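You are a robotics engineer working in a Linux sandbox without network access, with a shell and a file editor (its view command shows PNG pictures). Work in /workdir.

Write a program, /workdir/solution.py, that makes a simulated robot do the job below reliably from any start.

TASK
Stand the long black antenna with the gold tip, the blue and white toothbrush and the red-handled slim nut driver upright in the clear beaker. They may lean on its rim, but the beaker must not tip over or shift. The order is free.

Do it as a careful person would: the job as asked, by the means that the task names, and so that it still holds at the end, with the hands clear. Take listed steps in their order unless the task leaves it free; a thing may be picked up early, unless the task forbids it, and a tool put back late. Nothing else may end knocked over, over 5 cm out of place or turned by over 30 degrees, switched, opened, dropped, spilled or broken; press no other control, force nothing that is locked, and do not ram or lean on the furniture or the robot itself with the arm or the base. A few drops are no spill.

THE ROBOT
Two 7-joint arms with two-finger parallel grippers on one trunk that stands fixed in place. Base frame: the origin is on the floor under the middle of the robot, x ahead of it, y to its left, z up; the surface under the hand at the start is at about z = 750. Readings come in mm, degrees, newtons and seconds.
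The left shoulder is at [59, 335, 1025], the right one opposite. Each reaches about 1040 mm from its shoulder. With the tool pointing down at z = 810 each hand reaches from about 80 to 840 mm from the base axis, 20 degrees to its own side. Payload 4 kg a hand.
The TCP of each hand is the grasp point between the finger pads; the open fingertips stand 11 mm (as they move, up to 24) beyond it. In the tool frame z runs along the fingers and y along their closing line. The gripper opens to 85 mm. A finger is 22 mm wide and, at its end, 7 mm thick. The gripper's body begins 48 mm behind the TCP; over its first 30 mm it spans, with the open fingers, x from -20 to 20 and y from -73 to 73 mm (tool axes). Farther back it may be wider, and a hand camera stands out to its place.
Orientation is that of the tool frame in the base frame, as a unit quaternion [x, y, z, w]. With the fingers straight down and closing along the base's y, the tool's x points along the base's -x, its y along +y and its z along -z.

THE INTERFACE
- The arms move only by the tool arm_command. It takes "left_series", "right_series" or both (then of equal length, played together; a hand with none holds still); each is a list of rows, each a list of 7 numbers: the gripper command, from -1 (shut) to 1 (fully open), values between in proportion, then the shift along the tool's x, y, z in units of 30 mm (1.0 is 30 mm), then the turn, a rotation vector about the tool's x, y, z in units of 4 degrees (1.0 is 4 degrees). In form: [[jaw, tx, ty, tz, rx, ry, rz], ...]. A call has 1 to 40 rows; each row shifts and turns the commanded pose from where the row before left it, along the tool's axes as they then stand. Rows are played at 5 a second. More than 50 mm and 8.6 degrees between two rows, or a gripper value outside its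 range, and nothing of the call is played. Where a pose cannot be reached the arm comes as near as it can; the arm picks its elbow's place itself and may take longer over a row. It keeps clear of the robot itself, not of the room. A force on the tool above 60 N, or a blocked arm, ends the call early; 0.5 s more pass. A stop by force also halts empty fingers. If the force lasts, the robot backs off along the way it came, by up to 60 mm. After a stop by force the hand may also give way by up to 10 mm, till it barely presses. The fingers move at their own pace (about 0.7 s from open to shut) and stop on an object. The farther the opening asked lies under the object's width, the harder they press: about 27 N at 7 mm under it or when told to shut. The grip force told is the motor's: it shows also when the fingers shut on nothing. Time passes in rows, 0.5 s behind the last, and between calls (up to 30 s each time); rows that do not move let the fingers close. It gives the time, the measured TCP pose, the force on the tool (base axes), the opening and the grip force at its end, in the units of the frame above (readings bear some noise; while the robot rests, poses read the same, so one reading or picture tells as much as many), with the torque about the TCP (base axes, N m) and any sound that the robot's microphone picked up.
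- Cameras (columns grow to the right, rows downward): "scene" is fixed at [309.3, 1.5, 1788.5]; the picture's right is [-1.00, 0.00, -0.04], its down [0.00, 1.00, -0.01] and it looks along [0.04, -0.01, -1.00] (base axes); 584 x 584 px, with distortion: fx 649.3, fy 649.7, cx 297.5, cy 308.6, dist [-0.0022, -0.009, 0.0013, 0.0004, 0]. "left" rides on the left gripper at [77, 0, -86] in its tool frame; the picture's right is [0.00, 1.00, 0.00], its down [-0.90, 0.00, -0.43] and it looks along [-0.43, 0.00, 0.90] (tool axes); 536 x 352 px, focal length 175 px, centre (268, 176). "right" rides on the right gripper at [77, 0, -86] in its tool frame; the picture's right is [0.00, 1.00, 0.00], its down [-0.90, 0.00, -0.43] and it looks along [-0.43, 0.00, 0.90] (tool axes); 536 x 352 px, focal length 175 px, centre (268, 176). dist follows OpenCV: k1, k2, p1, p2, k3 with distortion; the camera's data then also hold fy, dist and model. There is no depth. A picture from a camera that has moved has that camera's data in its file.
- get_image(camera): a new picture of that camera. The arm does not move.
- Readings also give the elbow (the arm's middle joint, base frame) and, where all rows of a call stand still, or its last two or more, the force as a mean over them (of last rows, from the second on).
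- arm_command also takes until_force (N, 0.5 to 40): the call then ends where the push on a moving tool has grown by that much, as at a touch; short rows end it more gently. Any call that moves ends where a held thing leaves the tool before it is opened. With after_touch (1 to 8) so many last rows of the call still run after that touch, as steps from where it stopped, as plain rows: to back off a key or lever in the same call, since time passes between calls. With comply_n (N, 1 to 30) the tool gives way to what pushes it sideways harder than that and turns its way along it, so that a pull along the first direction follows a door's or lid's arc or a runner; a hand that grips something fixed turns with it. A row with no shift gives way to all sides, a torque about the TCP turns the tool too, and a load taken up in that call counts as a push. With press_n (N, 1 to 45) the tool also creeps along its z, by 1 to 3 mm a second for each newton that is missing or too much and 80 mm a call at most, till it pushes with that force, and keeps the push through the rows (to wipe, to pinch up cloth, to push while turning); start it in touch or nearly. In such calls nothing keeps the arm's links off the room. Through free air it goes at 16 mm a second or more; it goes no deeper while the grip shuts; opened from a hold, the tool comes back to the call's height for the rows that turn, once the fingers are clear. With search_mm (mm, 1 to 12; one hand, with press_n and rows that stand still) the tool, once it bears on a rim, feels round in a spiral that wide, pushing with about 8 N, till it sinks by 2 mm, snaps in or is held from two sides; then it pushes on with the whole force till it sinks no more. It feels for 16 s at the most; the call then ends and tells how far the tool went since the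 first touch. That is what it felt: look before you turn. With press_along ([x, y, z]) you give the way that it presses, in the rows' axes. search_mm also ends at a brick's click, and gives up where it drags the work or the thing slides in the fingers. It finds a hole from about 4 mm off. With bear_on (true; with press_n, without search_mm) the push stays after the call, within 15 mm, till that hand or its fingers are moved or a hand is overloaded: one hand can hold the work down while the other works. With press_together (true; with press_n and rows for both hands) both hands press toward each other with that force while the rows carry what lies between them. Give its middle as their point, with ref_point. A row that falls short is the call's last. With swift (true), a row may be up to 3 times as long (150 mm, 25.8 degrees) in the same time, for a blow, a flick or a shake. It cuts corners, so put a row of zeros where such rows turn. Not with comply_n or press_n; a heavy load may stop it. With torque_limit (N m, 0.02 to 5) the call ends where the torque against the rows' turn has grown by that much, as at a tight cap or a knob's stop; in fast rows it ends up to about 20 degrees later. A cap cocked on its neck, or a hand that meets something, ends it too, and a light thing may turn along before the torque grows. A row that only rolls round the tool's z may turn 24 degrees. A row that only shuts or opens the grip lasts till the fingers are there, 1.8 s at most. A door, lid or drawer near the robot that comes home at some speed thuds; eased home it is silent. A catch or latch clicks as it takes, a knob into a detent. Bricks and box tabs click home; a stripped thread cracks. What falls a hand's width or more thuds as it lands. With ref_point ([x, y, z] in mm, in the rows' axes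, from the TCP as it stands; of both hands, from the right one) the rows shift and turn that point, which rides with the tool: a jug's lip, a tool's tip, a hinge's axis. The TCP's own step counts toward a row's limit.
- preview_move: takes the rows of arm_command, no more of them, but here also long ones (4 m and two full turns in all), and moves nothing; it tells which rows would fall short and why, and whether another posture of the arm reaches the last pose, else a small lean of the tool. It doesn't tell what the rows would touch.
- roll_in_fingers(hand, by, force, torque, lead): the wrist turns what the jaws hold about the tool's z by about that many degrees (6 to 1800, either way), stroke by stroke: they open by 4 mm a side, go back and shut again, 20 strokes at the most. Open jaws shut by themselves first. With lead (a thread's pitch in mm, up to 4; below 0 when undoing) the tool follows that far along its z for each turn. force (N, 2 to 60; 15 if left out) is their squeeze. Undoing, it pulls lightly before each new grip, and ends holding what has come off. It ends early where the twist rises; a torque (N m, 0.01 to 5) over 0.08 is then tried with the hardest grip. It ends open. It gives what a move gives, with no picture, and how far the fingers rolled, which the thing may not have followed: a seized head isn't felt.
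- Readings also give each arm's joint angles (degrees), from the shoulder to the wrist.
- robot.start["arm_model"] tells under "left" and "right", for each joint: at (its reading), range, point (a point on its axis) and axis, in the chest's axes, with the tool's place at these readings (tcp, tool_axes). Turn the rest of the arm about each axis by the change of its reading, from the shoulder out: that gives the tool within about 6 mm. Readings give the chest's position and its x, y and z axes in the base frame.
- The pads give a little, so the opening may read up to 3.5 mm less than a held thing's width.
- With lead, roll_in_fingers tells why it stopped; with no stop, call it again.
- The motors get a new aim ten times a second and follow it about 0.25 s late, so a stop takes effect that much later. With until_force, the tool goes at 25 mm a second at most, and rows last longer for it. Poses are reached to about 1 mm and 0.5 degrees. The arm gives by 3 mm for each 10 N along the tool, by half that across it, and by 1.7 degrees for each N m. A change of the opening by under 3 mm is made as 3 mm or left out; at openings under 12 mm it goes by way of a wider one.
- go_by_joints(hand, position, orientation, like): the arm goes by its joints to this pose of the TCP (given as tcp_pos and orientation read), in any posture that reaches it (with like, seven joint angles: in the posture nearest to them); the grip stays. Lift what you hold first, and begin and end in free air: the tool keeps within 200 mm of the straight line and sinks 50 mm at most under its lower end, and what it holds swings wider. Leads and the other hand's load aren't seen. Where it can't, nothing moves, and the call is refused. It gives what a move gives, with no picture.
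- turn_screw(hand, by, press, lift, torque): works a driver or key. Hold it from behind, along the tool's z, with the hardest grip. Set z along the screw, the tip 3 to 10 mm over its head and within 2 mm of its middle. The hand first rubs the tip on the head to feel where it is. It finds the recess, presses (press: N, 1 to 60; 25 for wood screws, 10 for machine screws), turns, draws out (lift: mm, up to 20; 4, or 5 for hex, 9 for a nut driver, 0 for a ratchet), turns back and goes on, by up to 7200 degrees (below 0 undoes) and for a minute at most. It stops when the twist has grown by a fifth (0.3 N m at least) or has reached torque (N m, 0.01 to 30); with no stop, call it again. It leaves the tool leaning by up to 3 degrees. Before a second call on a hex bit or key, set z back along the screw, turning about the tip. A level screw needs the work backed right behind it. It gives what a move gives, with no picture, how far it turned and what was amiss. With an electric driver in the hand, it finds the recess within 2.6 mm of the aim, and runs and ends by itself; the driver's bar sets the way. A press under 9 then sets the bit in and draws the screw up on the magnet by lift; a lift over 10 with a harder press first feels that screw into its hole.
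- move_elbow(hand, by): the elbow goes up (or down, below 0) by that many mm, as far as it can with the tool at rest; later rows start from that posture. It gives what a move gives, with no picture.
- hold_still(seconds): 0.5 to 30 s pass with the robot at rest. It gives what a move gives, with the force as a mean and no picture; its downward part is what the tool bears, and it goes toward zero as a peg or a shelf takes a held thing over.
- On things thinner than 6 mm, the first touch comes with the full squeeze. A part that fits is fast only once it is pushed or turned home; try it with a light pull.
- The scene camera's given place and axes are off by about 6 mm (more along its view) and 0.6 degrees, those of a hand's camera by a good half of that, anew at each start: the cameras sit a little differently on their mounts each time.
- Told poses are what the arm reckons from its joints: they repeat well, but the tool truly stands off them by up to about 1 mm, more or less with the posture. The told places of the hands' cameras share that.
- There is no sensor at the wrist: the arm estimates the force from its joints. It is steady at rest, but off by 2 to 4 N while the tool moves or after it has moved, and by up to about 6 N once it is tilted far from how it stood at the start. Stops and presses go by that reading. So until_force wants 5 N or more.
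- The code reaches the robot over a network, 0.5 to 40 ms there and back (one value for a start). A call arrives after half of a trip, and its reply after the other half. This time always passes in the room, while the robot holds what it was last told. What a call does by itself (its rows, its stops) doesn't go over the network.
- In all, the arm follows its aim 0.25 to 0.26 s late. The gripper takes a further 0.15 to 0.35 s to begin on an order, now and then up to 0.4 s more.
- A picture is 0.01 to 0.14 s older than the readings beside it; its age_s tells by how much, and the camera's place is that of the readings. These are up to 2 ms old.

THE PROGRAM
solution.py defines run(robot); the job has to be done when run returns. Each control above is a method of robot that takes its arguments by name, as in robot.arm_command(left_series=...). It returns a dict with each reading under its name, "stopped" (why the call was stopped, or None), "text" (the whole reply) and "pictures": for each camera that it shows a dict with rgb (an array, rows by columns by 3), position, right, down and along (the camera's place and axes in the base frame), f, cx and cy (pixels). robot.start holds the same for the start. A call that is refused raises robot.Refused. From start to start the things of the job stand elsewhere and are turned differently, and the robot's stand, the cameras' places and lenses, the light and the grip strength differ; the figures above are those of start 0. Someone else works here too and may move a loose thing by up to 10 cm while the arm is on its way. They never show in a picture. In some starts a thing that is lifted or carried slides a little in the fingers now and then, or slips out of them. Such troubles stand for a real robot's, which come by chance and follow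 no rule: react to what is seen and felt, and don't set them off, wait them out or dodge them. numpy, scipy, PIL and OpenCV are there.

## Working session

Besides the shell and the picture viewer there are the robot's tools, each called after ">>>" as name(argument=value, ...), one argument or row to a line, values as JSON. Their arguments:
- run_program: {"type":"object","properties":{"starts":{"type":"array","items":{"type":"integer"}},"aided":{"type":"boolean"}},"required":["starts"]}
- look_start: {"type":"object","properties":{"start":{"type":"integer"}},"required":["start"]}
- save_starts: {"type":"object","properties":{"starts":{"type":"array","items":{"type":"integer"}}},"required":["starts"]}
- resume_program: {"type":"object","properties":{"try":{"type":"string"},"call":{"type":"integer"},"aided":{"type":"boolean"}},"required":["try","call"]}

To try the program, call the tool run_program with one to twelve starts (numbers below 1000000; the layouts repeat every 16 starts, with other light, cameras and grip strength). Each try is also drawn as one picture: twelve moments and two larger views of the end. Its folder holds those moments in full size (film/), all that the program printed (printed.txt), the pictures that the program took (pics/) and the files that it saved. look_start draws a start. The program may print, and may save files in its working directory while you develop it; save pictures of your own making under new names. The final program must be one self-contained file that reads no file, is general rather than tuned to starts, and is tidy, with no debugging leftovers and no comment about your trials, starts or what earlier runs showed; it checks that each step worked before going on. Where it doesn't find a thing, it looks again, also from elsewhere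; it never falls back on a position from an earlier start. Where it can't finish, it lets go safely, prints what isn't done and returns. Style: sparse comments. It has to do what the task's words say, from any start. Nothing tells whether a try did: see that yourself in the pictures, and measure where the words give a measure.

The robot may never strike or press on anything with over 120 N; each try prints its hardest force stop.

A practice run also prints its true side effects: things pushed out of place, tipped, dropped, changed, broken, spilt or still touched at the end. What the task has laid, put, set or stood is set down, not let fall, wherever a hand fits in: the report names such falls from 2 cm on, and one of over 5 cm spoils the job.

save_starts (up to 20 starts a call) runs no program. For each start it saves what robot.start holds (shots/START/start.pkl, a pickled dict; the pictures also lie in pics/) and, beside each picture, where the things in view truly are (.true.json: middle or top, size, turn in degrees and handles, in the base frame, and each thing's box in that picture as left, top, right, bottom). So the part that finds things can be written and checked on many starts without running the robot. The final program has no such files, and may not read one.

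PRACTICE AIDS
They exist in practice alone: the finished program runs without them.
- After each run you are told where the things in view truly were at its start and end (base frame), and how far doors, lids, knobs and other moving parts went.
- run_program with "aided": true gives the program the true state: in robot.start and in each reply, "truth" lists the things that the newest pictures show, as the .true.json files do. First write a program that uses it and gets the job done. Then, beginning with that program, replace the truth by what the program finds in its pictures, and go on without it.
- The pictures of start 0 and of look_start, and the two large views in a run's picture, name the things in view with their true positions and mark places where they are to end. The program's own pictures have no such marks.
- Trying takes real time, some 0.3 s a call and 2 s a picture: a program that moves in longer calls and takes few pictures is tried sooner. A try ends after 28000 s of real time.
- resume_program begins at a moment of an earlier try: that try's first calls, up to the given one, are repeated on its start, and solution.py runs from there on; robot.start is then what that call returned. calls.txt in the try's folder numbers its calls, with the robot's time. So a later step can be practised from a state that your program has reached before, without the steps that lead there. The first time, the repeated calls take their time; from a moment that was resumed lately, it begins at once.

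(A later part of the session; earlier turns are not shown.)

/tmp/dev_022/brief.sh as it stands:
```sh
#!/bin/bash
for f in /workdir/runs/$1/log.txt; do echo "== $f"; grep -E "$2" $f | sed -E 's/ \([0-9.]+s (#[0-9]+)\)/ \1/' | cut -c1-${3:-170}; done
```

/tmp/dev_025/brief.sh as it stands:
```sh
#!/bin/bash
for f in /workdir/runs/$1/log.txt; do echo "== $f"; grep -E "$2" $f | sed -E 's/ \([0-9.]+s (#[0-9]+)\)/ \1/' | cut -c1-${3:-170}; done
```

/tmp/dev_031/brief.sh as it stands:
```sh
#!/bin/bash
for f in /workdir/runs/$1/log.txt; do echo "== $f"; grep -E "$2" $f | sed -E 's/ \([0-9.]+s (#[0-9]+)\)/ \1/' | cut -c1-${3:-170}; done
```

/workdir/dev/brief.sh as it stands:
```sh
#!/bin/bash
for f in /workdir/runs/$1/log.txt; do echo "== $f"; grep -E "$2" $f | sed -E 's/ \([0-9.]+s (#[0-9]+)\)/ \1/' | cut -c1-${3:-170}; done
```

>>> run_program(
  starts=[339,340,341,342,343,344,345,346,347,348,349,350],
)

```text
start 339: the program ran to its end; ended at 1280 s after 595 calls; force stops 0; side effects: none; picture: runs/032_start339/film.png
truly, at the start (base frame, mm): toothbrush middle [609.0, -67.0, 758.0], turned 129.0 degrees; beaker middle [513.0, -434.0, 785.0], turned -4.0 degrees; nut driver middle [259.0, 21.0, 759.0], turned -83.0 degrees; long antenna middle [373.0, -132.0, 755.0], turned -22.0 degrees; sponge middle [340.0, -380.0, 766.0]; cleaning dish middle [340.0, -530.0, 763.0], turned 180.0 degrees; front right bare motor middle [612.0, -284.0, 771.0], turned to -0.0 degrees (shut 0.0, open 360.0); third head strap link middle [670.0, -90.0, 762.0], turned to -0.0 degrees (shut -60.0, open 60.0); front left bare motor middle [663.0, -442.0, 771.0], turned to 0.0 degrees (shut 0.0, open 360.0); fourth head strap link middle [691.0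, -64.0, 762.0], turned to -0.0 degrees (shut -60.0, open 60.0)
truly, at the end (base frame, mm): toothbrush middle [522.0, -405.0, 844.0], turned 70.0 degrees; beaker middle [512.0, -435.0, 785.0], turned -4.0 degrees; nut driver middle [518.0, -447.0, 831.0], turned -153.0 degrees; long antenna middle [469.0, -449.0, 855.0], turned 9.0 degrees; cleaning dish middle [340.0, -530.0, 763.0], turned 180.0 degrees; pliers middle [372.0, -680.0, 758.0], turned -100.0 degrees; dish cloth middle [399.0, 520.0, 751.0], its own corners [[534.0, 681.0, 751.0], [240.0, 654.0, 752.0], [262.0, 361.0, 751.0], [560.0, 383.0, 752.0]], 100% lying open; sponge middle [333.0, -429.0, 766.0]; lid middle [440.0, -900.0, 893.0], turned 150.0 degrees; alcohol bottle middle [440.0, -900.0, 824.0], turned 150.0 degrees
truly, parts that move: front right bare motor turns from 0 (shut) to 360 (open) degrees: -0 at the start, -0 to -0 on the way, -0 at the end; third head strap link turns from -60 (shut) to 60 (open) degrees: -0 at the start, -0 to -0 on the way, -0 at the end; front left bare motor turns from 0 (shut) to 360 (open) degrees: 0 at the start, 0 to 0 on the way, 0 at the end; fourth head strap link turns from -60 (shut) to 60 (open) degrees: -0 at the start, -0 to -0 on the way, -0 at the end; rear right bare motor turns from 0 (shut) to 360 (open) degrees: -0 at the start, -0 to -0 on the way, -0 at the end; rear left bare motor turns from 0 (shut) to 360 (open) degrees: 0 at the start, 0 to 0 on the way, 0 at the end; second head strap link turns from -60 (shut) to 60 (open) degrees: -0 at the start, -0 to -0 on the way, -0 at the end; first head strap link turns from -60 (shut) to 60 (open) degrees: -0 at the start, -0 to -0 on the way, -0 at the end
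Setback: the nut driver is not in the fingers
Setback: the nut driver is not in the fingers
Setback: the nut driver is not in the fingers
Setback: the antenna is not in the fingers
Setback: the toothbrush is not in the fingers
All three stand in the beaker.

start 340: the program ran to its end; ended at 522 s after 235 calls; force stops 0; side effects: none; picture: runs/032_start340/film.png
truly, at the start (base frame, mm): toothbrush middle [606.0, -10.0, 758.0], turned -21.0 degrees; beaker middle [602.0, -115.0, 785.0], turned 134.0 degrees; nut driver middle [478.0, 239.0, 759.0], turned -109.0 degrees; long antenna middle [324.0, 289.0, 755.0], turned -166.0 degrees; third head strap link middle [670.0, -90.0, 762.0], turned to -0.0 degrees (shut -60.0, open 60.0); dish cloth middle [399.0, 520.0, 751.0], its own corners [[534.0, 681.0, 751.0], [240.0, 654.0, 752.0], [262.0, 361.0, 751.0], [560.0, 383.0, 752.0]], 100% lying open; second head strap link middle [683.0, -119.0, 762.0], turned to -0.0 degrees (shut -60.0, open 60.0); fourth head strap link middle [691.0, -64.0, 762.0], turned to -0.0 degrees (shut -60.0, open 60.0); front right bare motor middle [612.0, -284.0, 771.0], turned to -0.0 degrees (shut 0.0, open 360.0); first head strap link middle [709.0, -134.0, 762.0], turned to -0.0 degrees (shut -60.0, open 60.0); spiral cable wrap middle [708.0, -102.0, 756.0], turned 112.0 degrees; fifth head strap link middle [726.0, -57.0, 762.0], turned to -0.0 degrees (shut -60.0, open 60.0)
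truly, at the end (base frame, mm): toothbrush middle [631.0, -131.0, 844.0], turned -23.0 degrees; beaker middle [602.0, -115.0, 785.0], turned 134.0 degrees; nut driver middle [598.0, -104.0, 831.0], turned 172.0 degrees; long antenna middle [557.0, -117.0, 854.0], turned -1.0 degrees; cleaning dish middle [340.0, -530.0, 763.0], turned 180.0 degrees; pliers middle [372.0, -680.0, 758.0], turned -100.0 degrees; dish cloth middle [399.0, 520.0, 751.0], its own corners [[534.0, 681.0, 751.0], [240.0, 654.0, 752.0], [262.0, 361.0, 751.0], [560.0, 383.0, 752.0]], 100% lying open; sponge middle [340.0, -380.0, 766.0]; alcohol bottle middle [440.0, -900.0, 824.0], turned 150.0 degrees
truly, parts that move: third head strap link turns from -60 (shut) to 60 (open) degrees: -0 at the start, -0 to -0 on the way, -0 at the end; second head strap link turns from -60 (shut) to 60 (open) degrees: -0 at the start, -0 to -0 on the way, -0 at the end; fourth head strap link turns from -60 (shut) to 60 (open) degrees: -0 at the start, -0 to -0 on the way, -0 at the end; front right bare motor turns from 0 (shut) to 360 (open) degrees: -0 at the start, -0 to -0 on the way, -0 at the end; first head strap link turns from -60 (shut) to 60 (open) degrees: -0 at the start, -0 to -0 on the way, -0 at the end; fifth head strap link turns from -60 (shut) to 60 (open) degrees: -0 at the start, -0 to -0 on the way, -0 at the end; rear right bare motor turns from 0 (shut) to 360 (open) degrees: -0 at the start, -0 to -0 on the way, -0 at the end; sixth head strap link turns from -60 (shut) to 60 (open) degrees: -0 at the start, -0 to -0 on the way, -0 at the end
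All three stand in the beaker.

start 341: the program ran to its end; ended at 440 s after 198 calls; force stops 0; side effects: none; picture: runs/032_start341/film.png
truly, at the start (base frame, mm): toothbrush middle [591.0, 10.0, 758.0], turned -35.0 degrees; beaker middle [334.0, -245.0, 785.0], turned -29.0 degrees; nut driver middle [384.0, 29.0, 759.0], turned -45.0 degrees; long antenna middle [467.0, 199.0, 755.0], turned -16.0 degrees; sponge middle [340.0, -380.0, 766.0]; front right bare motor middle [612.0, -284.0, 771.0], turned to -0.0 degrees (shut 0.0, open 360.0); third head strap link middle [670.0, -90.0, 762.0], turned to -0.0 degrees (shut -60.0, open 60.0); second head strap link middle [683.0, -119.0, 762.0], turned to -0.0 degrees (shut -60.0, open 60.0)
truly, at the end (base frame, mm): toothbrush middle [314.0, -216.0, 843.0], turned 126.0 degrees; beaker middle [334.0, -245.0, 785.0], turned -29.0 degrees; nut driver middle [334.0, -258.0, 831.0], turned 109.0 degrees; long antenna middle [378.0, -257.0, 854.0], turned 161.0 degrees; cleaning dish middle [340.0, -530.0, 763.0], turned 180.0 degrees; pliers middle [372.0, -680.0, 758.0], turned -100.0 degrees; dish cloth middle [399.0, 520.0, 751.0], its own corners [[534.0, 681.0, 751.0], [240.0, 654.0, 752.0], [262.0, 361.0, 751.0], [560.0, 383.0, 752.0]], 100% lying open; sponge middle [340.0, -380.0, 766.0]; lid middle [440.0, -900.0, 893.0], turned 150.0 degrees; alcohol bottle middle [440.0, -900.0, 824.0], turned 150.0 degrees
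truly, parts that move: front right bare motor turns from 0 (shut) to 360 (open) degrees: -0 at the start, -0 to -0 on the way, -0 at the end; third head strap link turns from -60 (shut) to 60 (open) degrees: -0 at the start, -0 to -0 on the way, -0 at the end; second head strap link turns from -60 (shut) to 60 (open) degrees: -0 at the start, -0 to -0 on the way, -0 at the end; front left bare motor turns from 0 (shut) to 360 (open) degrees: 0 at the start, 0 to 0 on the way, 0 at the end; first head strap link turns from -60 (shut) to 60 (open) degrees: -0 at the start, -0 to -0 on the way, -0 at the end; rear right bare motor turns from 0 (shut) to 360 (open) degrees: -0 at the start, -0 to -0 on the way, -0 at the end; fourth head strap link turns from -60 (shut) to 60 (open) degrees: -0 at the start, -0 to -0 on the way, -0 at the end; rear left bare motor turns from 0 (shut) to 360 (open) degrees: 0 at the start, 0 to 0 on the way, 0 at the end
All three stand in the beaker.

start 342: the program ran to its end; ended at 510 s after 226 calls; force stops 0; side effects: none; picture: runs/032_start342/film.png
truly, at the start (base frame, mm): toothbrush middle [554.0, 119.0, 758.0], turned 13.0 degrees; beaker middle [588.0, -127.0, 785.0], turned -15.0 degrees; nut driver middle [524.0, -23.0, 759.0], turned -163.0 degrees; long antenna middle [605.0, 256.0, 755.0], turned 32.0 degrees; front right bare motor middle [662.0, -284.0, 771.0], turned to -0.0 degrees (shut 0.0, open 360.0); third head strap link middle [720.0, -90.0, 762.0], turned to -0.0 degrees (shut -60.0, open 60.0); sponge middle [390.0, -380.0, 766.0]; second head strap link middle [733.0, -119.0, 762.0], turned to -0.0 degrees (shut -60.0, open 60.0); dish cloth middle [449.0, 520.0,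 751.0], its own corners [[584.0, 681.0, 751.0], [290.0, 654.0, 752.0], [312.0, 361.0, 751.0], [610.0, 383.0, 752.0]], 100% lying open; fourth head strap link middle [741.0, -64.0, 762.0], turned to -0.0 degrees (shut -60.0, open 60.0); first head strap link middle [759.0, -134.0, 762.0], turned to -0.0 degrees (shut -60.0, open 60.0); spiral cable wrap middle [758.0, -102.0, 756.0], turned 112.0 degrees; fifth head strap link middle [776.0, -57.0, 762.0], turned to -0.0 degrees (shut -60.0, open 60.0)
truly, at the end (base frame, mm): toothbrush middle [557.0, -108.0, 838.0], turned 157.0 degrees; beaker middle [589.0, -128.0, 785.0], turned -16.0 degrees; nut driver middle [594.0, -139.0, 831.0], turned 101.0 degrees; long antenna middle [633.0, -119.0, 855.0], turned -161.0 degrees; cleaning dish middle [390.0, -530.0, 763.0], turned 180.0 degrees; pliers middle [422.0, -680.0, 758.0], turned -100.0 degrees; dish cloth middle [449.0, 520.0, 751.0], its own corners [[584.0, 681.0, 751.0], [290.0, 654.0, 752.0], [312.0, 361.0, 751.0], [610.0, 383.0, 752.0]], 100% lying open; sponge middle [390.0, -380.0, 766.0]
truly, parts that move: front right bare motor turns from 0 (shut) to 360 (open) degrees: -0 at the start, -0 to -0 on the way, -0 at the end; third head strap link turns from -60 (shut) to 60 (open) degrees: -0 at the start, -0 to -0 on the way, -0 at the end; second head strap link turns from -60 (shut) to 60 (open) degrees: -0 at the start, -0 to -0 on the way, -0 at the end; fourth head strap link turns from -60 (shut) to 60 (open) degrees: -0 at the start, -0 to -0 on the way, -0 at the end; first head strap link turns from -60 (shut) to 60 (open) degrees: -0 at the start, -0 to -0 on the way, -0 at the end; fifth head strap link turns from -60 (shut) to 60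 (open) degrees: -0 at the start, -0 to -0 on the way, -0 at the end; rear right bare motor turns from 0 (shut) to 360 (open) degrees: -0 at the start, -0 to -0 on the way, -0 at the end; sixth head strap link turns from -60 (shut) to 60 (open) degrees: -0 at the start, -0 to -0 on the way, -0 at the end
All three stand in the beaker.

start 343: the program ran to its end; ended at 494 s after 222 calls; force stops 0; side effects: none; picture: runs/032_start343/film.png
truly, at the start (base frame, mm): toothbrush middle [526.0, -181.0, 758.0], turned -82.0 degrees; beaker middle [344.0, -146.0, 785.0], turned 105.0 degrees; nut driver middle [349.0, -59.0, 759.0], turned -5.0 degrees; long antenna middle [544.0, 218.0, 755.0], turned 59.0 degrees; front right bare motor middle [612.0, -284.0, 771.0], turned to -0.0 degrees (shut 0.0, open 360.0); sponge middle [340.0, -380.0, 766.0]; bare quadcopter middle [715.0, -338.0, 780.0], turned -162.0 degrees; front left bare motor middle [663.0, -442.0, 771.0], turned to 0.0 degrees (shut 0.0, open 360.0); second head strap link middle [683.0, -119.0, 762.0], turned to -0.0 degrees (shut -60.0, open 60.0); third head strap link middle [670.0, -90.0, 762.0], turned to -0.0 degrees (shut -60.0, open 60.0); first head strap link middle [709.0, -134.0, 762.0], turned to -0.0 degrees (shut -60.0, open 60.0); rear right bare motor middle [754.0, -238.0, 771.0], turned to -0.0 degrees (shut 0.0, open 360.0); spiral cable wrap middle [708.0, -102.0, 756.0], turned 112.0 degrees; cleaning dish middle [340.0, -530.0, 763.0], turned 180.0 degrees; fourth head strap link middle [691.0, -64.0, 762.0], turned to -0.0 degrees (shut -60.0, open 60.0); fifth head strap link middle [726.0, -57.0, 762.0], turned to -0.0 degrees (shut -60.0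, open 60.0)
truly, at the end (base frame, mm): toothbrush middle [323.0, -123.0, 832.0], turned 139.0 degrees; beaker middle [344.0, -146.0, 785.0], turned 105.0 degrees; nut driver middle [335.0, -156.0, 831.0], turned -54.0 degrees; long antenna middle [390.0, -149.0, 855.0], turned -165.0 degrees; cleaning dish middle [340.0, -530.0, 763.0], turned 180.0 degrees; pliers middle [372.0, -680.0, 758.0], turned -100.0 degrees; dish cloth middle [399.0, 520.0, 751.0], its own corners [[534.0, 681.0, 751.0], [240.0, 654.0, 752.0], [262.0, 361.0, 751.0], [560.0, 383.0, 752.0]], 100% lying open; sponge middle [340.0, -380.0, 766.0]
truly, parts that move: front right bare motor turns from 0 (shut) to 360 (open) degrees: -0 at the start, -0 to -0 on the way, -0 at the end; front left bare motor turns from 0 (shut) to 360 (open) degrees: 0 at the start, 0 to 0 on the way, 0 at the end; second head strap link turns from -60 (shut) to 60 (open) degrees: -0 at the start, -0 to -0 on the way, -0 at the end; third head strap link turns from -60 (shut) to 60 (open) degrees: -0 at the start, -0 to -0 on the way, -0 at the end; first head strap link turns from -60 (shut) to 60 (open) degrees: -0 at the start, -0 to -0 on the way, -0 at the end; rear right bare motor turns from 0 (shut) to 360 (open) degrees: -0 at the start, -0 to -0 on the way, -0 at the end; fourth head strap link turns from -60 (shut) to 60 (open) degrees: -0 at the start, -0 to -0 on the way, -0 at the end; fifth head strap link turns from -60 (shut) to 60 (open) degrees: -0 at the start, -0 to -0 on the way, -0 at the end
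All three stand in the beaker.

start 344: the program ran to its end; ended at 1087 s after 495 calls; force stops 0; side effects: none; picture: runs/032_start344/film.png
truly, at the start (base frame, mm): toothbrush middle [515.0, -112.0, 758.0], turned 158.0 degrees; beaker middle [665.0, -174.0, 785.0], turned 80.0 degrees; nut driver middle [660.0, 100.0, 759.0], turned 61.0 degrees; long antenna middle [719.0, 336.0, 755.0], turned -84.0 degrees; front right bare motor middle [662.0, -334.0, 771.0], turned to -0.0 degrees (shut 0.0, open 360.0); third head strap link middle [720.0, -140.0, 762.0], turned to -0.0 degrees (shut -60.0, open 60.0); second head strap link middle [733.0, -169.0, 762.0], turned to -0.0 degrees (shut -60.0, open 60.0); fourth head strap link middle [741.0, -114.0, 762.0], turned to -0.0 degrees (shut -60.0, open 60.0); first head strap link middle [759.0, -184.0, 762.0], turned to -0.0 degrees (shut -60.0, open 60.0); spiral cable wrap middle [758.0, -152.0, 756.0], turned 112.0 degrees; sponge middle [390.0, -430.0, 766.0]; dish cloth middle [449.0, 470.0, 751.0], its own corners [[584.0, 631.0, 751.0], [290.0, 604.0, 752.0], [312.0, 311.0, 751.0], [610.0, 333.0, 752.0]], 100% lying open; fifth head strap link middle [776.0, -107.0, 762.0], turned to -0.0 degrees (shut -60.0, open 60.0); rear right bare motor middle [804.0, -288.0, 771.0], turned to -0.0 degrees (shut 0.0, open 360.0); sixth head strap link middle [808.0, -112.0, 762.0], turned to -0.0 degrees (shut -60.0, open 60.0); bare quadcopter middle [765.0, -388.0, 780.0], turned -162.0 degrees
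truly, at the end (base frame, mm): toothbrush middle [632.0, -182.0, 830.0], turned -166.0 degrees; beaker middle [665.0, -174.0, 785.0], turned 80.0 degrees; nut driver middle [671.0, -190.0, 831.0], turned -80.0 degrees; long antenna middle [694.0, -138.0, 855.0], turned -123.0 degrees; cleaning dish middle [390.0, -580.0, 763.0], turned 180.0 degrees; sponge middle [390.0, -430.0, 766.0]; pliers middle [422.0, -730.0, 758.0], turned -100.0 degrees; dish cloth middle [449.0, 470.0, 751.0], its own corners [[584.0, 631.0, 751.0], [290.0, 604.0, 752.0], [312.0, 311.0, 751.0], [610.0, 333.0, 752.0]], 100% lying open; lid middle [490.0, -950.0, 893.0], turned 150.0 degrees
truly, parts that move: front right bare motor turns from 0 (shut) to 360 (open) degrees: -0 at the start, -0 to -0 on the way, -0 at the end; third head strap link turns from -60 (shut) to 60 (open) degrees: -0 at the start, -0 to -0 on the way, -0 at the end; second head strap link turns from -60 (shut) to 60 (open) degrees: -0 at the start, -0 to -0 on the way, -0 at the end; fourth head strap link turns from -60 (shut) to 60 (open) degrees: -0 at the start, -0 to -0 on the way, -0 at the end; first head strap link turns from -60 (shut) to 60 (open) degrees: -0 at the start, -0 to -0 on the way, -0 at the end; fifth head strap link turns from -60 (shut) to 60 (open) degrees: -0 at the start, -0 to -0 on the way, -0 at the end; rear right bare motor turns from 0 (shut) to 360 (open) degrees: -0 at the start, -0 to -0 on the way, -0 at the end; sixth head strap link turns from -60 (shut) to 60 (open) degrees: -0 at the start, -0 to -0 on the way, -0 at the end
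All three stand in the beaker.

start 345: the program ran to its end; ended at 532 s after 235 calls; force stops 0; side effects: none; picture: runs/032_start345/film.png
truly, at the start (base frame, mm): toothbrush middle [495.0, 25.0, 758.0], turned -79.0 degrees; beaker middle [432.0, -197.0, 785.0], turned -121.0 degrees; nut driver middle [262.0, 313.0, 759.0], turned -111.0 degrees; long antenna middle [483.0, 258.0, 755.0], turned 24.0 degrees; dish cloth middle [399.0, 570.0, 751.0], its own corners [[534.0, 731.0, 751.0], [240.0, 704.0, 752.0], [262.0, 411.0, 751.0], [560.0, 433.0, 752.0]], 100% lying open; front right bare motor middle [612.0, -234.0, 771.0], turned to -0.0 degrees (shut 0.0, open 360.0); third head strap link middle [670.0, -40.0, 762.0], turned to -0.0 degrees (shut -60.0, open 60.0); second head strap link middle [683.0, -69.0, 762.0], turned to -0.0 degrees (shut -60.0, open 60.0); fourth head strap link middle [691.0, -14.0, 762.0], turned to -0.0 degrees (shut -60.0, open 60.0); first head strap link middle [709.0, -84.0, 762.0], turned to -0.0 degrees (shut -60.0, open 60.0); sponge middle [340.0, -330.0, 766.0]; spiral cable wrap middle [708.0, -52.0, 756.0], turned 112.0 degrees
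truly, at the end (base frame, mm): toothbrush middle [400.0, -186.0, 841.0], turned 176.0 degrees; beaker middle [432.0, -197.0, 785.0], turned -121.0 degrees; nut driver middle [436.0, -209.0, 831.0], turned 23.0 degrees; long antenna middle [478.0, -191.0, 854.0], turned -180.0 degrees; pliers middle [372.0, -630.0, 758.0], turned -100.0 degrees; cleaning dish middle [340.0, -480.0, 763.0], turned 180.0 degrees; dish cloth middle [399.0, 570.0, 751.0], its own corners [[534.0, 731.0, 751.0], [240.0, 704.0, 752.0], [262.0, 411.0, 751.0], [560.0, 433.0, 752.0]], 100% lying open; sponge middle [340.0, -330.0, 766.0]
truly, parts that move: front right bare motor turns from 0 (shut) to 360 (open) degrees: -0 at the start, -0 to -0 on the way, -0 at the end; third head strap link turns from -60 (shut) to 60 (open) degrees: -0 at the start, -0 to -0 on the way, -0 at the end; second head strap link turns from -60 (shut) to 60 (open) degrees: -0 at the start, -0 to -0 on the way, -0 at the end; fourth head strap link turns from -60 (shut) to 60 (open) degrees: -0 at the start, -0 to -0 on the way, -0 at the end; first head strap link turns from -60 (shut) to 60 (open) degrees: -0 at the start, -0 to -0 on the way, -0 at the end; front left bare motor turns from 0 (shut) to 360 (open) degrees: 0 at the start, 0 to 0 on the way, 0 at the end; rear right bare motor turns from 0 (shut) to 360 (open) degrees: -0 at the start, -0 to -0 on the way, -0 at the end; rear left bare motor turns from 0 (shut) to 360 (open) degrees: 0 at the start, 0 to 0 on the way, 0 at the end
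All three stand in the beaker.

start 346: the program ran to its end; ended at 1146 s after 541 calls; force stops 0; side effects: none; picture: runs/032_start346/film.png
truly, at the start (base frame, mm): toothbrush middle [529.0, 109.0, 758.0], turned 83.0 degrees; beaker middle [421.0, -62.0, 785.0], turned 50.0 degrees; nut driver middle [396.0, 260.0, 759.0], turned -95.0 degrees; long antenna middle [306.0, 175.0, 755.0], turned -84.0 degrees; dish cloth middle [399.0, 520.0, 751.0], its own corners [[534.0, 681.0, 751.0], [240.0, 654.0, 752.0], [262.0, 361.0, 751.0], [560.0, 383.0, 752.0]], 100% lying open
truly, at the end (base frame, mm): toothbrush middle [549.0, 102.0, 757.0], turned 84.0 degrees; beaker middle [421.0, -62.0, 785.0], turned 50.0 degrees; nut driver middle [411.0, -51.0, 831.0], turned 61.0 degrees; long antenna middle [461.0, -42.0, 855.0], turned -118.0 degrees; cleaning dish middle [340.0, -530.0, 763.0], turned 180.0 degrees; pliers middle [372.0, -680.0, 758.0], turned -100.0 degrees; dish cloth middle [399.0, 520.0, 751.0], its own corners [[534.0, 681.0, 751.0], [240.0, 654.0, 752.0], [262.0, 361.0, 751.0], [560.0, 383.0, 752.0]], 100% lying open; sponge middle [340.0, -380.0, 766.0]
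truly, parts that move: third head strap link turns from -60 (shut) to 60 (open) degrees: -0 at the start, -0 to -0 on the way, -0 at the end; second head strap link turns from -60 (shut) to 60 (open) degrees: -0 at the start, -0 to -0 on the way, -0 at the end; fourth head strap link turns from -60 (shut) to 60 (open) degrees: -0 at the start, -0 to -0 on the way, -0 at the end; first head strap link turns from -60 (shut) to 60 (open) degrees: -0 at the start, -0 to -0 on the way, -0 at the end; front right bare motor turns from 0 (shut) to 360 (open) degrees: -0 at the start, -0 to -0 on the way, -0 at the end; fifth head strap link turns from -60 (shut) to 60 (open) degrees: -0 at the start, -0 to -0 on the way, -0 at the end; sixth head strap link turns from -60 (shut) to 60 (open) degrees: -0 at the start, -0 to -0 on the way, -0 at the end; seventh head strap link turns from -60 (shut) to 60 (open) degrees: -0 at the start, -0 to -0 on the way, -0 at the end
Setback: the antenna is not in the fingers
Setback: the antenna is not in the fingers
Setback: the toothbrush was not found
Setback: the toothbrush was not found
Setback: the toothbrush was not found
Not done, not seen standing in the beaker: toothbrush

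start 347: the program ran to its end; ended at 565 s after 242 calls; force stops 0; side effects: none; picture: runs/032_start347/film.png
truly, at the start (base frame, mm): toothbrush middle [317.0, 36.0, 758.0], turned 92.0 degrees; beaker middle [517.0, -248.0, 785.0], turned 3.0 degrees; nut driver middle [446.0, 210.0, 759.0], turned -121.0 degrees; long antenna middle [511.0, -2.0, 755.0], turned -132.0 degrees; sponge middle [390.0, -430.0, 766.0]; front right bare motor middle [662.0, -334.0, 771.0], turned to -0.0 degrees (shut 0.0, open 360.0)
truly, at the end (base frame, mm): toothbrush middle [486.0, -244.0, 844.0], turned 170.0 degrees; beaker middle [517.0, -248.0, 785.0], turned 3.0 degrees; nut driver middle [526.0, -262.0, 831.0], turned 14.0 degrees; long antenna middle [547.0, -215.0, 855.0], turned -120.0 degrees; cleaning dish middle [390.0, -580.0, 763.0], turned -180.0 degrees; sponge middle [390.0, -430.0, 766.0]; pliers middle [422.0, -730.0, 758.0], turned -100.0 degrees; dish cloth middle [449.0, 470.0, 751.0], its own corners [[583.0, 631.0, 751.0], [289.0, 604.0, 752.0], [312.0, 311.0, 751.0], [610.0, 334.0, 752.0]], 100% lying open
truly, parts that move: front right bare motor turns from 0 (shut) to 360 (open) degrees: -0 at the start, -0 to -0 on the way, -0 at the end; third head strap link turns from -60 (shut) to 60 (open) degrees: -0 at the start, -0 to -0 on the way, -0 at the end; second head strap link turns from -60 (shut) to 60 (open) degrees: -0 at the start, -0 to -0 on the way, -0 at the end; first head strap link turns from -60 (shut) to 60 (open) degrees: -0 at the start, -0 to -0 on the way, -0 at the end; fourth head strap link turns from -60 (shut) to 60 (open) degrees: -0 at the start, -0 to -0 on the way, -0 at the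 end; fifth head strap link turns from -60 (shut) to 60 (open) degrees: -0 at the start, -0 to -0 on the way, -0 at the end; rear right bare motor turns from 0 (shut) to 360 (open) degrees: -0 at the start, -0 to -0 on the way, -0 at the end; sixth head strap link turns from -60 (shut) to 60 (open) degrees: -0 at the start, -0 to -0 on the way, -0 at the end
All three stand in the beaker.

start 348: the program ran to its end; ended at 639 s after 285 calls; force stops 0; side effects: none; picture: runs/032_start348/film.png
truly, at the start (base frame, mm): toothbrush middle [538.0, -105.0, 758.0], turned 123.0 degrees; beaker middle [388.0, -222.0, 785.0], turned 117.0 degrees; nut driver middle [257.0, 188.0, 759.0], turned -26.0 degrees; long antenna middle [622.0, 144.0, 755.0], turned -27.0 degrees; front right bare motor middle [612.0, -284.0, 771.0], turned to -0.0 degrees (shut 0.0, open 360.0); sponge middle [340.0, -380.0, 766.0]; third head strap link middle [670.0, -90.0, 762.0], turned to -0.0 degrees (shut -60.0, open 60.0); second head strap link middle [683.0, -119.0, 762.0], turned to -0.0 degrees (shut -60.0, open 60.0); dish cloth middle [399.0, 520.0, 751.0], its own corners [[534.0, 681.0, 751.0], [240.0, 654.0, 752.0], [262.0, 361.0, 751.0], [560.0, 383.0, 752.0]], 100% lying open; fourth head strap link middle [691.0, -64.0, 762.0], turned to -0.0 degrees (shut -60.0, open 60.0); first head strap link middle [709.0, -134.0, 762.0], turned to -0.0 degrees (shut -60.0, open 60.0); spiral cable wrap middle [708.0, -102.0, 756.0], turned 112.0 degrees
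truly, at the end (base frame, mm): toothbrush middle [365.0, -196.0, 843.0], turned 131.0 degrees; beaker middle [388.0, -222.0, 785.0], turned 117.0 degrees; nut driver middle [389.0, -236.0, 831.0], turned 43.0 degrees; long antenna middle [434.0, -216.0, 854.0], turned -166.0 degrees; cleaning dish middle [340.0, -530.0, 763.0], turned 180.0 degrees; pliers middle [372.0, -680.0, 758.0], turned -100.0 degrees; dish cloth middle [399.0, 520.0, 751.0], its own corners [[534.0, 681.0, 751.0], [240.0, 654.0, 752.0], [262.0, 361.0, 751.0], [560.0, 383.0, 752.0]], 100% lying open; sponge middle [340.0, -380.0, 766.0]
truly, parts that move: front right bare motor turns from 0 (shut) to 360 (open) degrees: -0 at the start, -0 to -0 on the way, -0 at the end; third head strap link turns from -60 (shut) to 60 (open) degrees: -0 at the start, -0 to -0 on the way, -0 at the end; second head strap link turns from -60 (shut) to 60 (open) degrees: -0 at the start, -0 to -0 on the way, -0 at the end; fourth head strap link turns from -60 (shut) to 60 (open) degrees: -0 at the start, -0 to -0 on the way, -0 at the end; first head strap link turns from -60 (shut) to 60 (open) degrees: -0 at the start, -0 to -0 on the way, -0 at the end; front left bare motor turns from 0 (shut) to 360 (open) degrees: 0 at the start, 0 to 0 on the way, 0 at the end; rear right bare motor turns from 0 (shut) to 360 (open) degrees: -0 at the start, -0 to -0 on the way, -0 at the end; rear left bare motor turns from 0 (shut) to 360 (open) degrees: 0 at the start, 0 to 0 on the way, 0 at the end
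Setback: the toothbrush is not in the fingers
All three stand in the beaker.

start 349: the program ran to its end; ended at 737 s after 331 calls; force stops 0; side effects: none; picture: runs/032_start349/film.png
truly, at the start (base frame, mm): toothbrush middle [588.0, 42.0, 758.0], turned -180.0 degrees; beaker middle [362.0, 16.0, 785.0], turned 74.0 degrees; nut driver middle [375.0, 313.0, 759.0], turned -175.0 degrees; long antenna middle [586.0, 256.0, 755.0], turned -143.0 degrees; dish cloth middle [399.0, 570.0, 751.0], its own corners [[534.0, 731.0, 751.0], [240.0, 704.0, 752.0], [262.0, 411.0, 751.0], [560.0, 433.0, 752.0]], 100% lying open; third head strap link middle [670.0, -40.0, 762.0], turned to -0.0 degrees (shut -60.0, open 60.0); second head strap link middle [683.0, -69.0, 762.0], turned to -0.0 degrees (shut -60.0, open 60.0); fourth head strap link middle [691.0, -14.0, 762.0], turned to -0.0 degrees (shut -60.0, open 60.0); front right bare motor middle [612.0, -234.0, 771.0], turned to -0.0 degrees (shut 0.0, open 360.0); sponge middle [340.0, -330.0, 766.0]
truly, at the end (base frame, mm): toothbrush middle [336.0, 40.0, 841.0], turned 153.0 degrees; beaker middle [362.0, 16.0, 785.0], turned 74.0 degrees; nut driver middle [364.0, 3.0, 831.0], turned -15.0 degrees; long antenna middle [407.0, 27.0, 854.0], turned -166.0 degrees; pliers middle [372.0, -630.0, 758.0], turned -100.0 degrees; cleaning dish middle [340.0, -480.0, 763.0], turned 180.0 degrees; dish cloth middle [399.0, 570.0, 751.0], its own corners [[534.0, 731.0, 751.0], [240.0, 704.0, 752.0], [262.0, 411.0, 751.0], [560.0, 433.0, 752.0]], 100% lying open; sponge middle [340.0, -330.0, 766.0]
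truly, parts that move: third head strap link turns from -60 (shut) to 60 (open) degrees: -0 at the start, -0 to -0 on the way, -0 at the end; second head strap link turns from -60 (shut) to 60 (open) degrees: -0 at the start, -0 to -0 on the way, -0 at the end; fourth head strap link turns from -60 (shut) to 60 (open) degrees: -0 at the start, -0 to -0 on the way, -0 at the end; front right bare motor turns from 0 (shut) to 360 (open) degrees: -0 at the start, -0 to -0 on the way, -0 at the end; first head strap link turns from -60 (shut) to 60 (open) degrees: -0 at the start, -0 to -0 on the way, -0 at the end; fifth head strap link turns from -60 (shut) to 60 (open) degrees: -0 at the start, -0 to -0 on the way, -0 at the end; rear right bare motor turns from 0 (shut) to 360 (open) degrees: -0 at the start, -0 to -0 on the way, -0 at the end; sixth head strap link turns from -60 (shut) to 60 (open) degrees: -0 at the start, -0 to -0 on the way, -0 at the end
Setback: the toothbrush is not in the fingers
Setback: no way into the beaker for the toothbrush
All three stand in the beaker.

start 350: the program ran to its end; ended at 686 s after 301 calls; force stops 0; side effects: none; picture: runs/032_start350/film.png
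truly, at the start (base frame, mm): toothbrush middle [435.0, -207.0, 758.0], turned 64.0 degrees; beaker middle [281.0, -243.0, 785.0], turned 23.0 degrees; nut driver middle [618.0, 43.0, 759.0], turned -145.0 degrees; long antenna middle [358.0, 29.0, 755.0], turned 10.0 degrees; sponge middle [340.0, -380.0, 766.0]; front right bare motor middle [612.0, -284.0, 771.0], turned to -0.0 degrees (shut 0.0, open 360.0); front left bare motor middle [663.0, -442.0, 771.0], turned to 0.0 degrees (shut 0.0, open 360.0); cleaning dish middle [340.0, -530.0, 763.0], turned 180.0 degrees; bare quadcopter middle [715.0, -338.0, 780.0], turned -162.0 degrees; second head strap link middle [683.0, -119.0, 762.0], turned to -0.0 degrees (shut -60.0, open 60.0); rear right bare motor middle [754.0, -238.0, 771.0], turned to -0.0 degrees (shut 0.0, open 360.0); third head strap link middle [670.0, -90.0, 762.0], turned to -0.0 degrees (shut -60.0, open 60.0); first head strap link middle [709.0, -134.0, 762.0], turned to -0.0 degrees (shut -60.0, open 60.0); spiral cable wrap middle [708.0, -102.0, 756.0], turned 112.0 degrees; fourth head strap link middle [691.0, -64.0, 762.0], turned to -0.0 degrees (shut -60.0, open 60.0)
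truly, at the end (base frame, mm): toothbrush middle [268.0, -213.0, 843.0], turned 119.0 degrees; beaker middle [281.0, -243.0, 785.0], turned 23.0 degrees; nut driver middle [277.0, -256.0, 831.0], turned -58.0 degrees; long antenna middle [326.0, -250.0, 855.0], turned -177.0 degrees; cleaning dish middle [340.0, -530.0, 763.0], turned 180.0 degrees; pliers middle [372.0, -680.0, 758.0], turned -100.0 degrees; dish cloth middle [399.0, 520.0, 751.0], its own corners [[534.0, 681.0, 751.0], [240.0, 654.0, 752.0], [262.0, 361.0, 751.0], [560.0, 383.0, 752.0]], 100% lying open; sponge middle [340.0, -380.0, 766.0]; alcohol bottle middle [440.0, -900.0, 824.0], turned 150.0 degrees
truly, parts that move: front right bare motor turns from 0 (shut) to 360 (open) degrees: -0 at the start, -0 to -0 on the way, -0 at the end; front left bare motor turns from 0 (shut) to 360 (open) degrees: 0 at the start, 0 to 0 on the way, 0 at the end; second head strap link turns from -60 (shut) to 60 (open) degrees: -0 at the start, -0 to -0 on the way, -0 at the end; rear right bare motor turns from 0 (shut) to 360 (open) degrees: -0 at the start, -0 to -0 on the way, -0 at the end; third head strap link turns from -60 (shut) to 60 (open) degrees: -0 at the start, -0 to -0 on the way, -0 at the end; first head strap link turns from -60 (shut) to 60 (open) degrees: -0 at the start, -0 to -0 on the way, -0 at the end; fourth head strap link turns from -60 (shut) to 60 (open) degrees: -0 at the start, -0 to -0 on the way, -0 at the end; fifth head strap link turns from -60 (shut) to 60 (open) degrees: -0 at the start, -0 to -0 on the way, -0 at the end
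Setback: no free way for the right arm
All three stand in the beaker.
```

```bash
cd /workdir; dev/brief.sh '032_start346' "PRINT|STOP|BARRED|REFUSED|pick |plan |SLIP|resting|laying|has_moved|wide=True|Trace|any_grasp|recognise tooth" 200 | head -70; dev/brief.sh '032_start339' "PRINT|STOP|BARRED|REFUSED|pick |plan |SLIP|resting|laying|has_moved|wide=True|Trace|any_grasp|way_clear" 200
```

```text
== /workdir/runs/032_start346/log.txt
[  67] recognise toothbrush [529.1 109.  754.5] yaw83 q0.72 e0.68  #27
[  67] plan nut driver (1.1, 'left', 118, 0, -1) #27
[ 102] pick nut driver False w85.3 F0.0 #38
[ 102] plan nut driver (2.7, 'right', 104, 0, -1) #38
[ 148] pick nut driver True w5.8 F33.7 z24.2 #56
[ 236] plan antenna (4.0, 'right', 115, 0, -1) #101
[ 260] pick antenna True w6.8 F35.1 z24.2 #113
[ 268]   STOP 117 go_by_joints stopped (right hand): the held thing left the tool; the commanded pose is n | None
[ 268] SLIP antenna mid [508. 148. 895.] axis [-0.4  0.9  0.1]
[ 268] PRINT Setback: the antenna is not in the fingers
[ 328] fit_resting antenna q0.73 flat0.47 ends[[580.0, 93.0, 774.0], [416.0, 220.0, 755.0]]  #148
[ 328] any_grasp antenna (1.0, 'left', 134, 0, 1) #148
[ 349] pick antenna True w7.6 F35.8 z24.0 #158
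[ 353] laying [345.  120.  774.4] #160
[ 366]   STOP 164 arm_command stopped in row 11 (left hand): the force on the tool changed by as much as  | None
[ 398] fit_resting antenna q0.66 flat0.66 ends[[467.0, 172.0, 754.0], [286.0, 69.0, 755.0]]  #177
[ 398] plan antenna (4.7, 'right', 115, 0, -1) #177
[ 437] pick antenna True w6.8 F35.4 z24.3 #195
[ 440]   STOP 197 arm_command stopped in row 7 (right hand): the held thing left the tool; the commanded  | None
[ 440] SLIP antenna mid [372. 132. 850.] axis [-0.9 -0.4 -0. ]
[ 440] PRINT Setback: the antenna is not in the fingers
[ 527] fit_resting antenna q0.75 flat0.73 ends[[449.0, 206.0, 754.0], [266.0, 106.0, 754.0]]  #240
[ 527] plan antenna (5.6, 'right', 115, 0, -1) #240
[ 570] pick antenna True w6.8 F35.6 z24.4 #260
[ 671] plan toothbrush (2.8, 'right', 125, 0, -1) #308
[ 693] recognise toothbrush NONE  #312
[ 712] recognise toothbrush NONE  #323
[ 731] recognise toothbrush NONE  #335
[ 768] recognise toothbrush NONE  #355
[ 839] recognise toothbrush NONE  #388
[ 861] PRINT Setback: the toothbrush was not found
[ 878] recognise toothbrush NONE  #409
[ 914] recognise toothbrush NONE  #428
[ 919] recognise toothbrush NONE  #431
[1000] PRINT Setback: the toothbrush was not found
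[1018] recognise toothbrush NONE  #479
[1022] recognise toothbrush NONE  #482
[1058] recognise toothbrush NONE  #501
[1140] PRINT Setback: the toothbrush was not found
[1146] PRINT Not done, not seen standing in the beaker: toothbrush
== /workdir/runs/032_start339/log.txt
[  93] plan nut driver (0.8, 'left', 118, 0, -1) #41
[ 135] pick nut driver True w6.0 F26.0 z24.3 #58
[ 149]   STOP 65 go_by_joints stopped (left hand): the held thing left the tool; the commanded pose is no | None
[ 149] SLIP nut driver mid [ 462. -318.  935.] axis [ 0. -0.  1.]
[ 149] PRINT Setback: the nut driver is not in the fingers
[ 227] fit_resting nut driver q0.57 flat0.56 ends[[459.0, -343.0, 759.0], [305.0, -319.0, 761.0]]  #104
[ 227] plan nut driver (2.5, 'left', 118, 12, 1) #104
[ 272] pick nut driver True w6.0 F26.1 z28.7 #123
[ 275]   STOP 125 arm_command stopped in row 6 (left hand): the held thing left the tool; the commanded p | None
[ 275] SLIP nut driver mid [ 380. -331.  846.] axis [-1.   0.2  0. ]
[ 275] PRINT Setback: the nut driver is not in the fingers
[ 362] fit_resting nut driver q0.61 flat0.58 ends[[446.0, -373.0, 759.0], [292.0, -347.0, 762.0]]  #170
[ 362] plan nut driver (2.6, 'left', 118, 12, -1) #170
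[ 405] pick nut driver True w6.0 F26.6 z26.9 #189
[ 410]   STOP 192 go_by_joints stopped (left hand): the held thing left the tool; the commanded pose is no | None
[ 410] SLIP nut driver mid [ 380. -330.  867.] axis [-1.   0.1 -0.1]
[ 410] PRINT Setback: the nut driver is not in the fingers
[ 496] fit_resting nut driver q0.56 flat0.54 ends[[432.0, -338.0, 759.0], [278.0, -314.0, 761.0]]  #236
[ 496] plan nut driver (1.9, 'left', 104, 12, -1) #236
[ 542] pick nut driver True w6.0 F26.3 z25.9 #255
[ 564] fit_held nut driver wide=True q0.49 0.21 ev3.9 d[2.  0.  3.5] r[ 0.  -8.1  0.1] mid[ 534.1 -360.   936.3] foot[ 531.9 -370.3  859. ] lean7.7@78  #266
[ 620] plan antenna (3.9, 'left', 115, 0, -1) #294
[ 663] pick antenna False w33.6 F0.1 #312
[ 663] plan antenna (3.9, 'left', 115, 0, -1) #312
[ 700] pick antenna True w7.1 F27.1 z24.2 #331
[ 727] fit_held antenna wide=True q0.42 -0.01 ev6.5 d[-73.4 -16.1 -26. ] r[-111.8  -37.3  -18.9] mid[ 496.5 -372.8  887.7] foot[ 478.2 -429.3  803.6] lean36.2@72  #342
[ 749]   STOP 349 go_by_joints stopped (left hand): the held thing left the tool; the commanded pose is no | None
[ 749] SLIP antenna mid [ 508. -338.  959.] axis [0. 0. 1.]
[ 749] PRINT Setback: the antenna is not in the fingers
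[ 830] fit_resting antenna q0.72 flat0.71 ends[[503.0, -363.0, 755.0], [607.0, -543.0, 752.0]]  #387
[ 830] plan antenna None #387
[ 830] any_grasp antenna (1.0, 'right', 146, 0, -1) #387
[ 851] pick antenna True w8.1 F28.0 z24.7 #399
[ 851] way_clear [17.3 10.   0. ] #399
[ 857] laying [480.  -60.  774.7] #403
[ 871]   STOP 408 arm_command stopped in row 12 (right hand): the force on the tool changed by as much as | None
[ 888] fit_resting antenna q0.71 flat0.71 ends[[352.0, 2.0, 754.0], [530.0, -106.0, 753.0]]  #417
[ 888] plan antenna (3.3, 'right', 115, 0, -1) #417
[ 912] pick antenna True w7.1 F27.4 z24.8 #428
[1016] plan toothbrush (2.2, 'right', 125, 0, -1) #479
[1050] pick toothbrush True w9.9 F28.0 z24.8 #492
[1053]   STOP 494 arm_command stopped in row 6 (right hand): the held thing left the tool; the commanded  | None
[1053] SLIP toothbrush mid [612. -69. 843.] axis [-0.6  0.8  0. ]
[1053] PRINT Setback: the toothbrush is not in the fingers
[1131] fit_resting toothbrush q0.52 flat0.45 ends[[655.0, -126.0, 757.0], [539.0, 25.0, 758.0]]  #531
[1131] plan toothbrush (4.1, 'left', 125, 0, -1) #531
[1171] pick toothbrush True w9.9 F27.5 z23.9 #549
[1280] PRINT All three stand in the beaker.
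```

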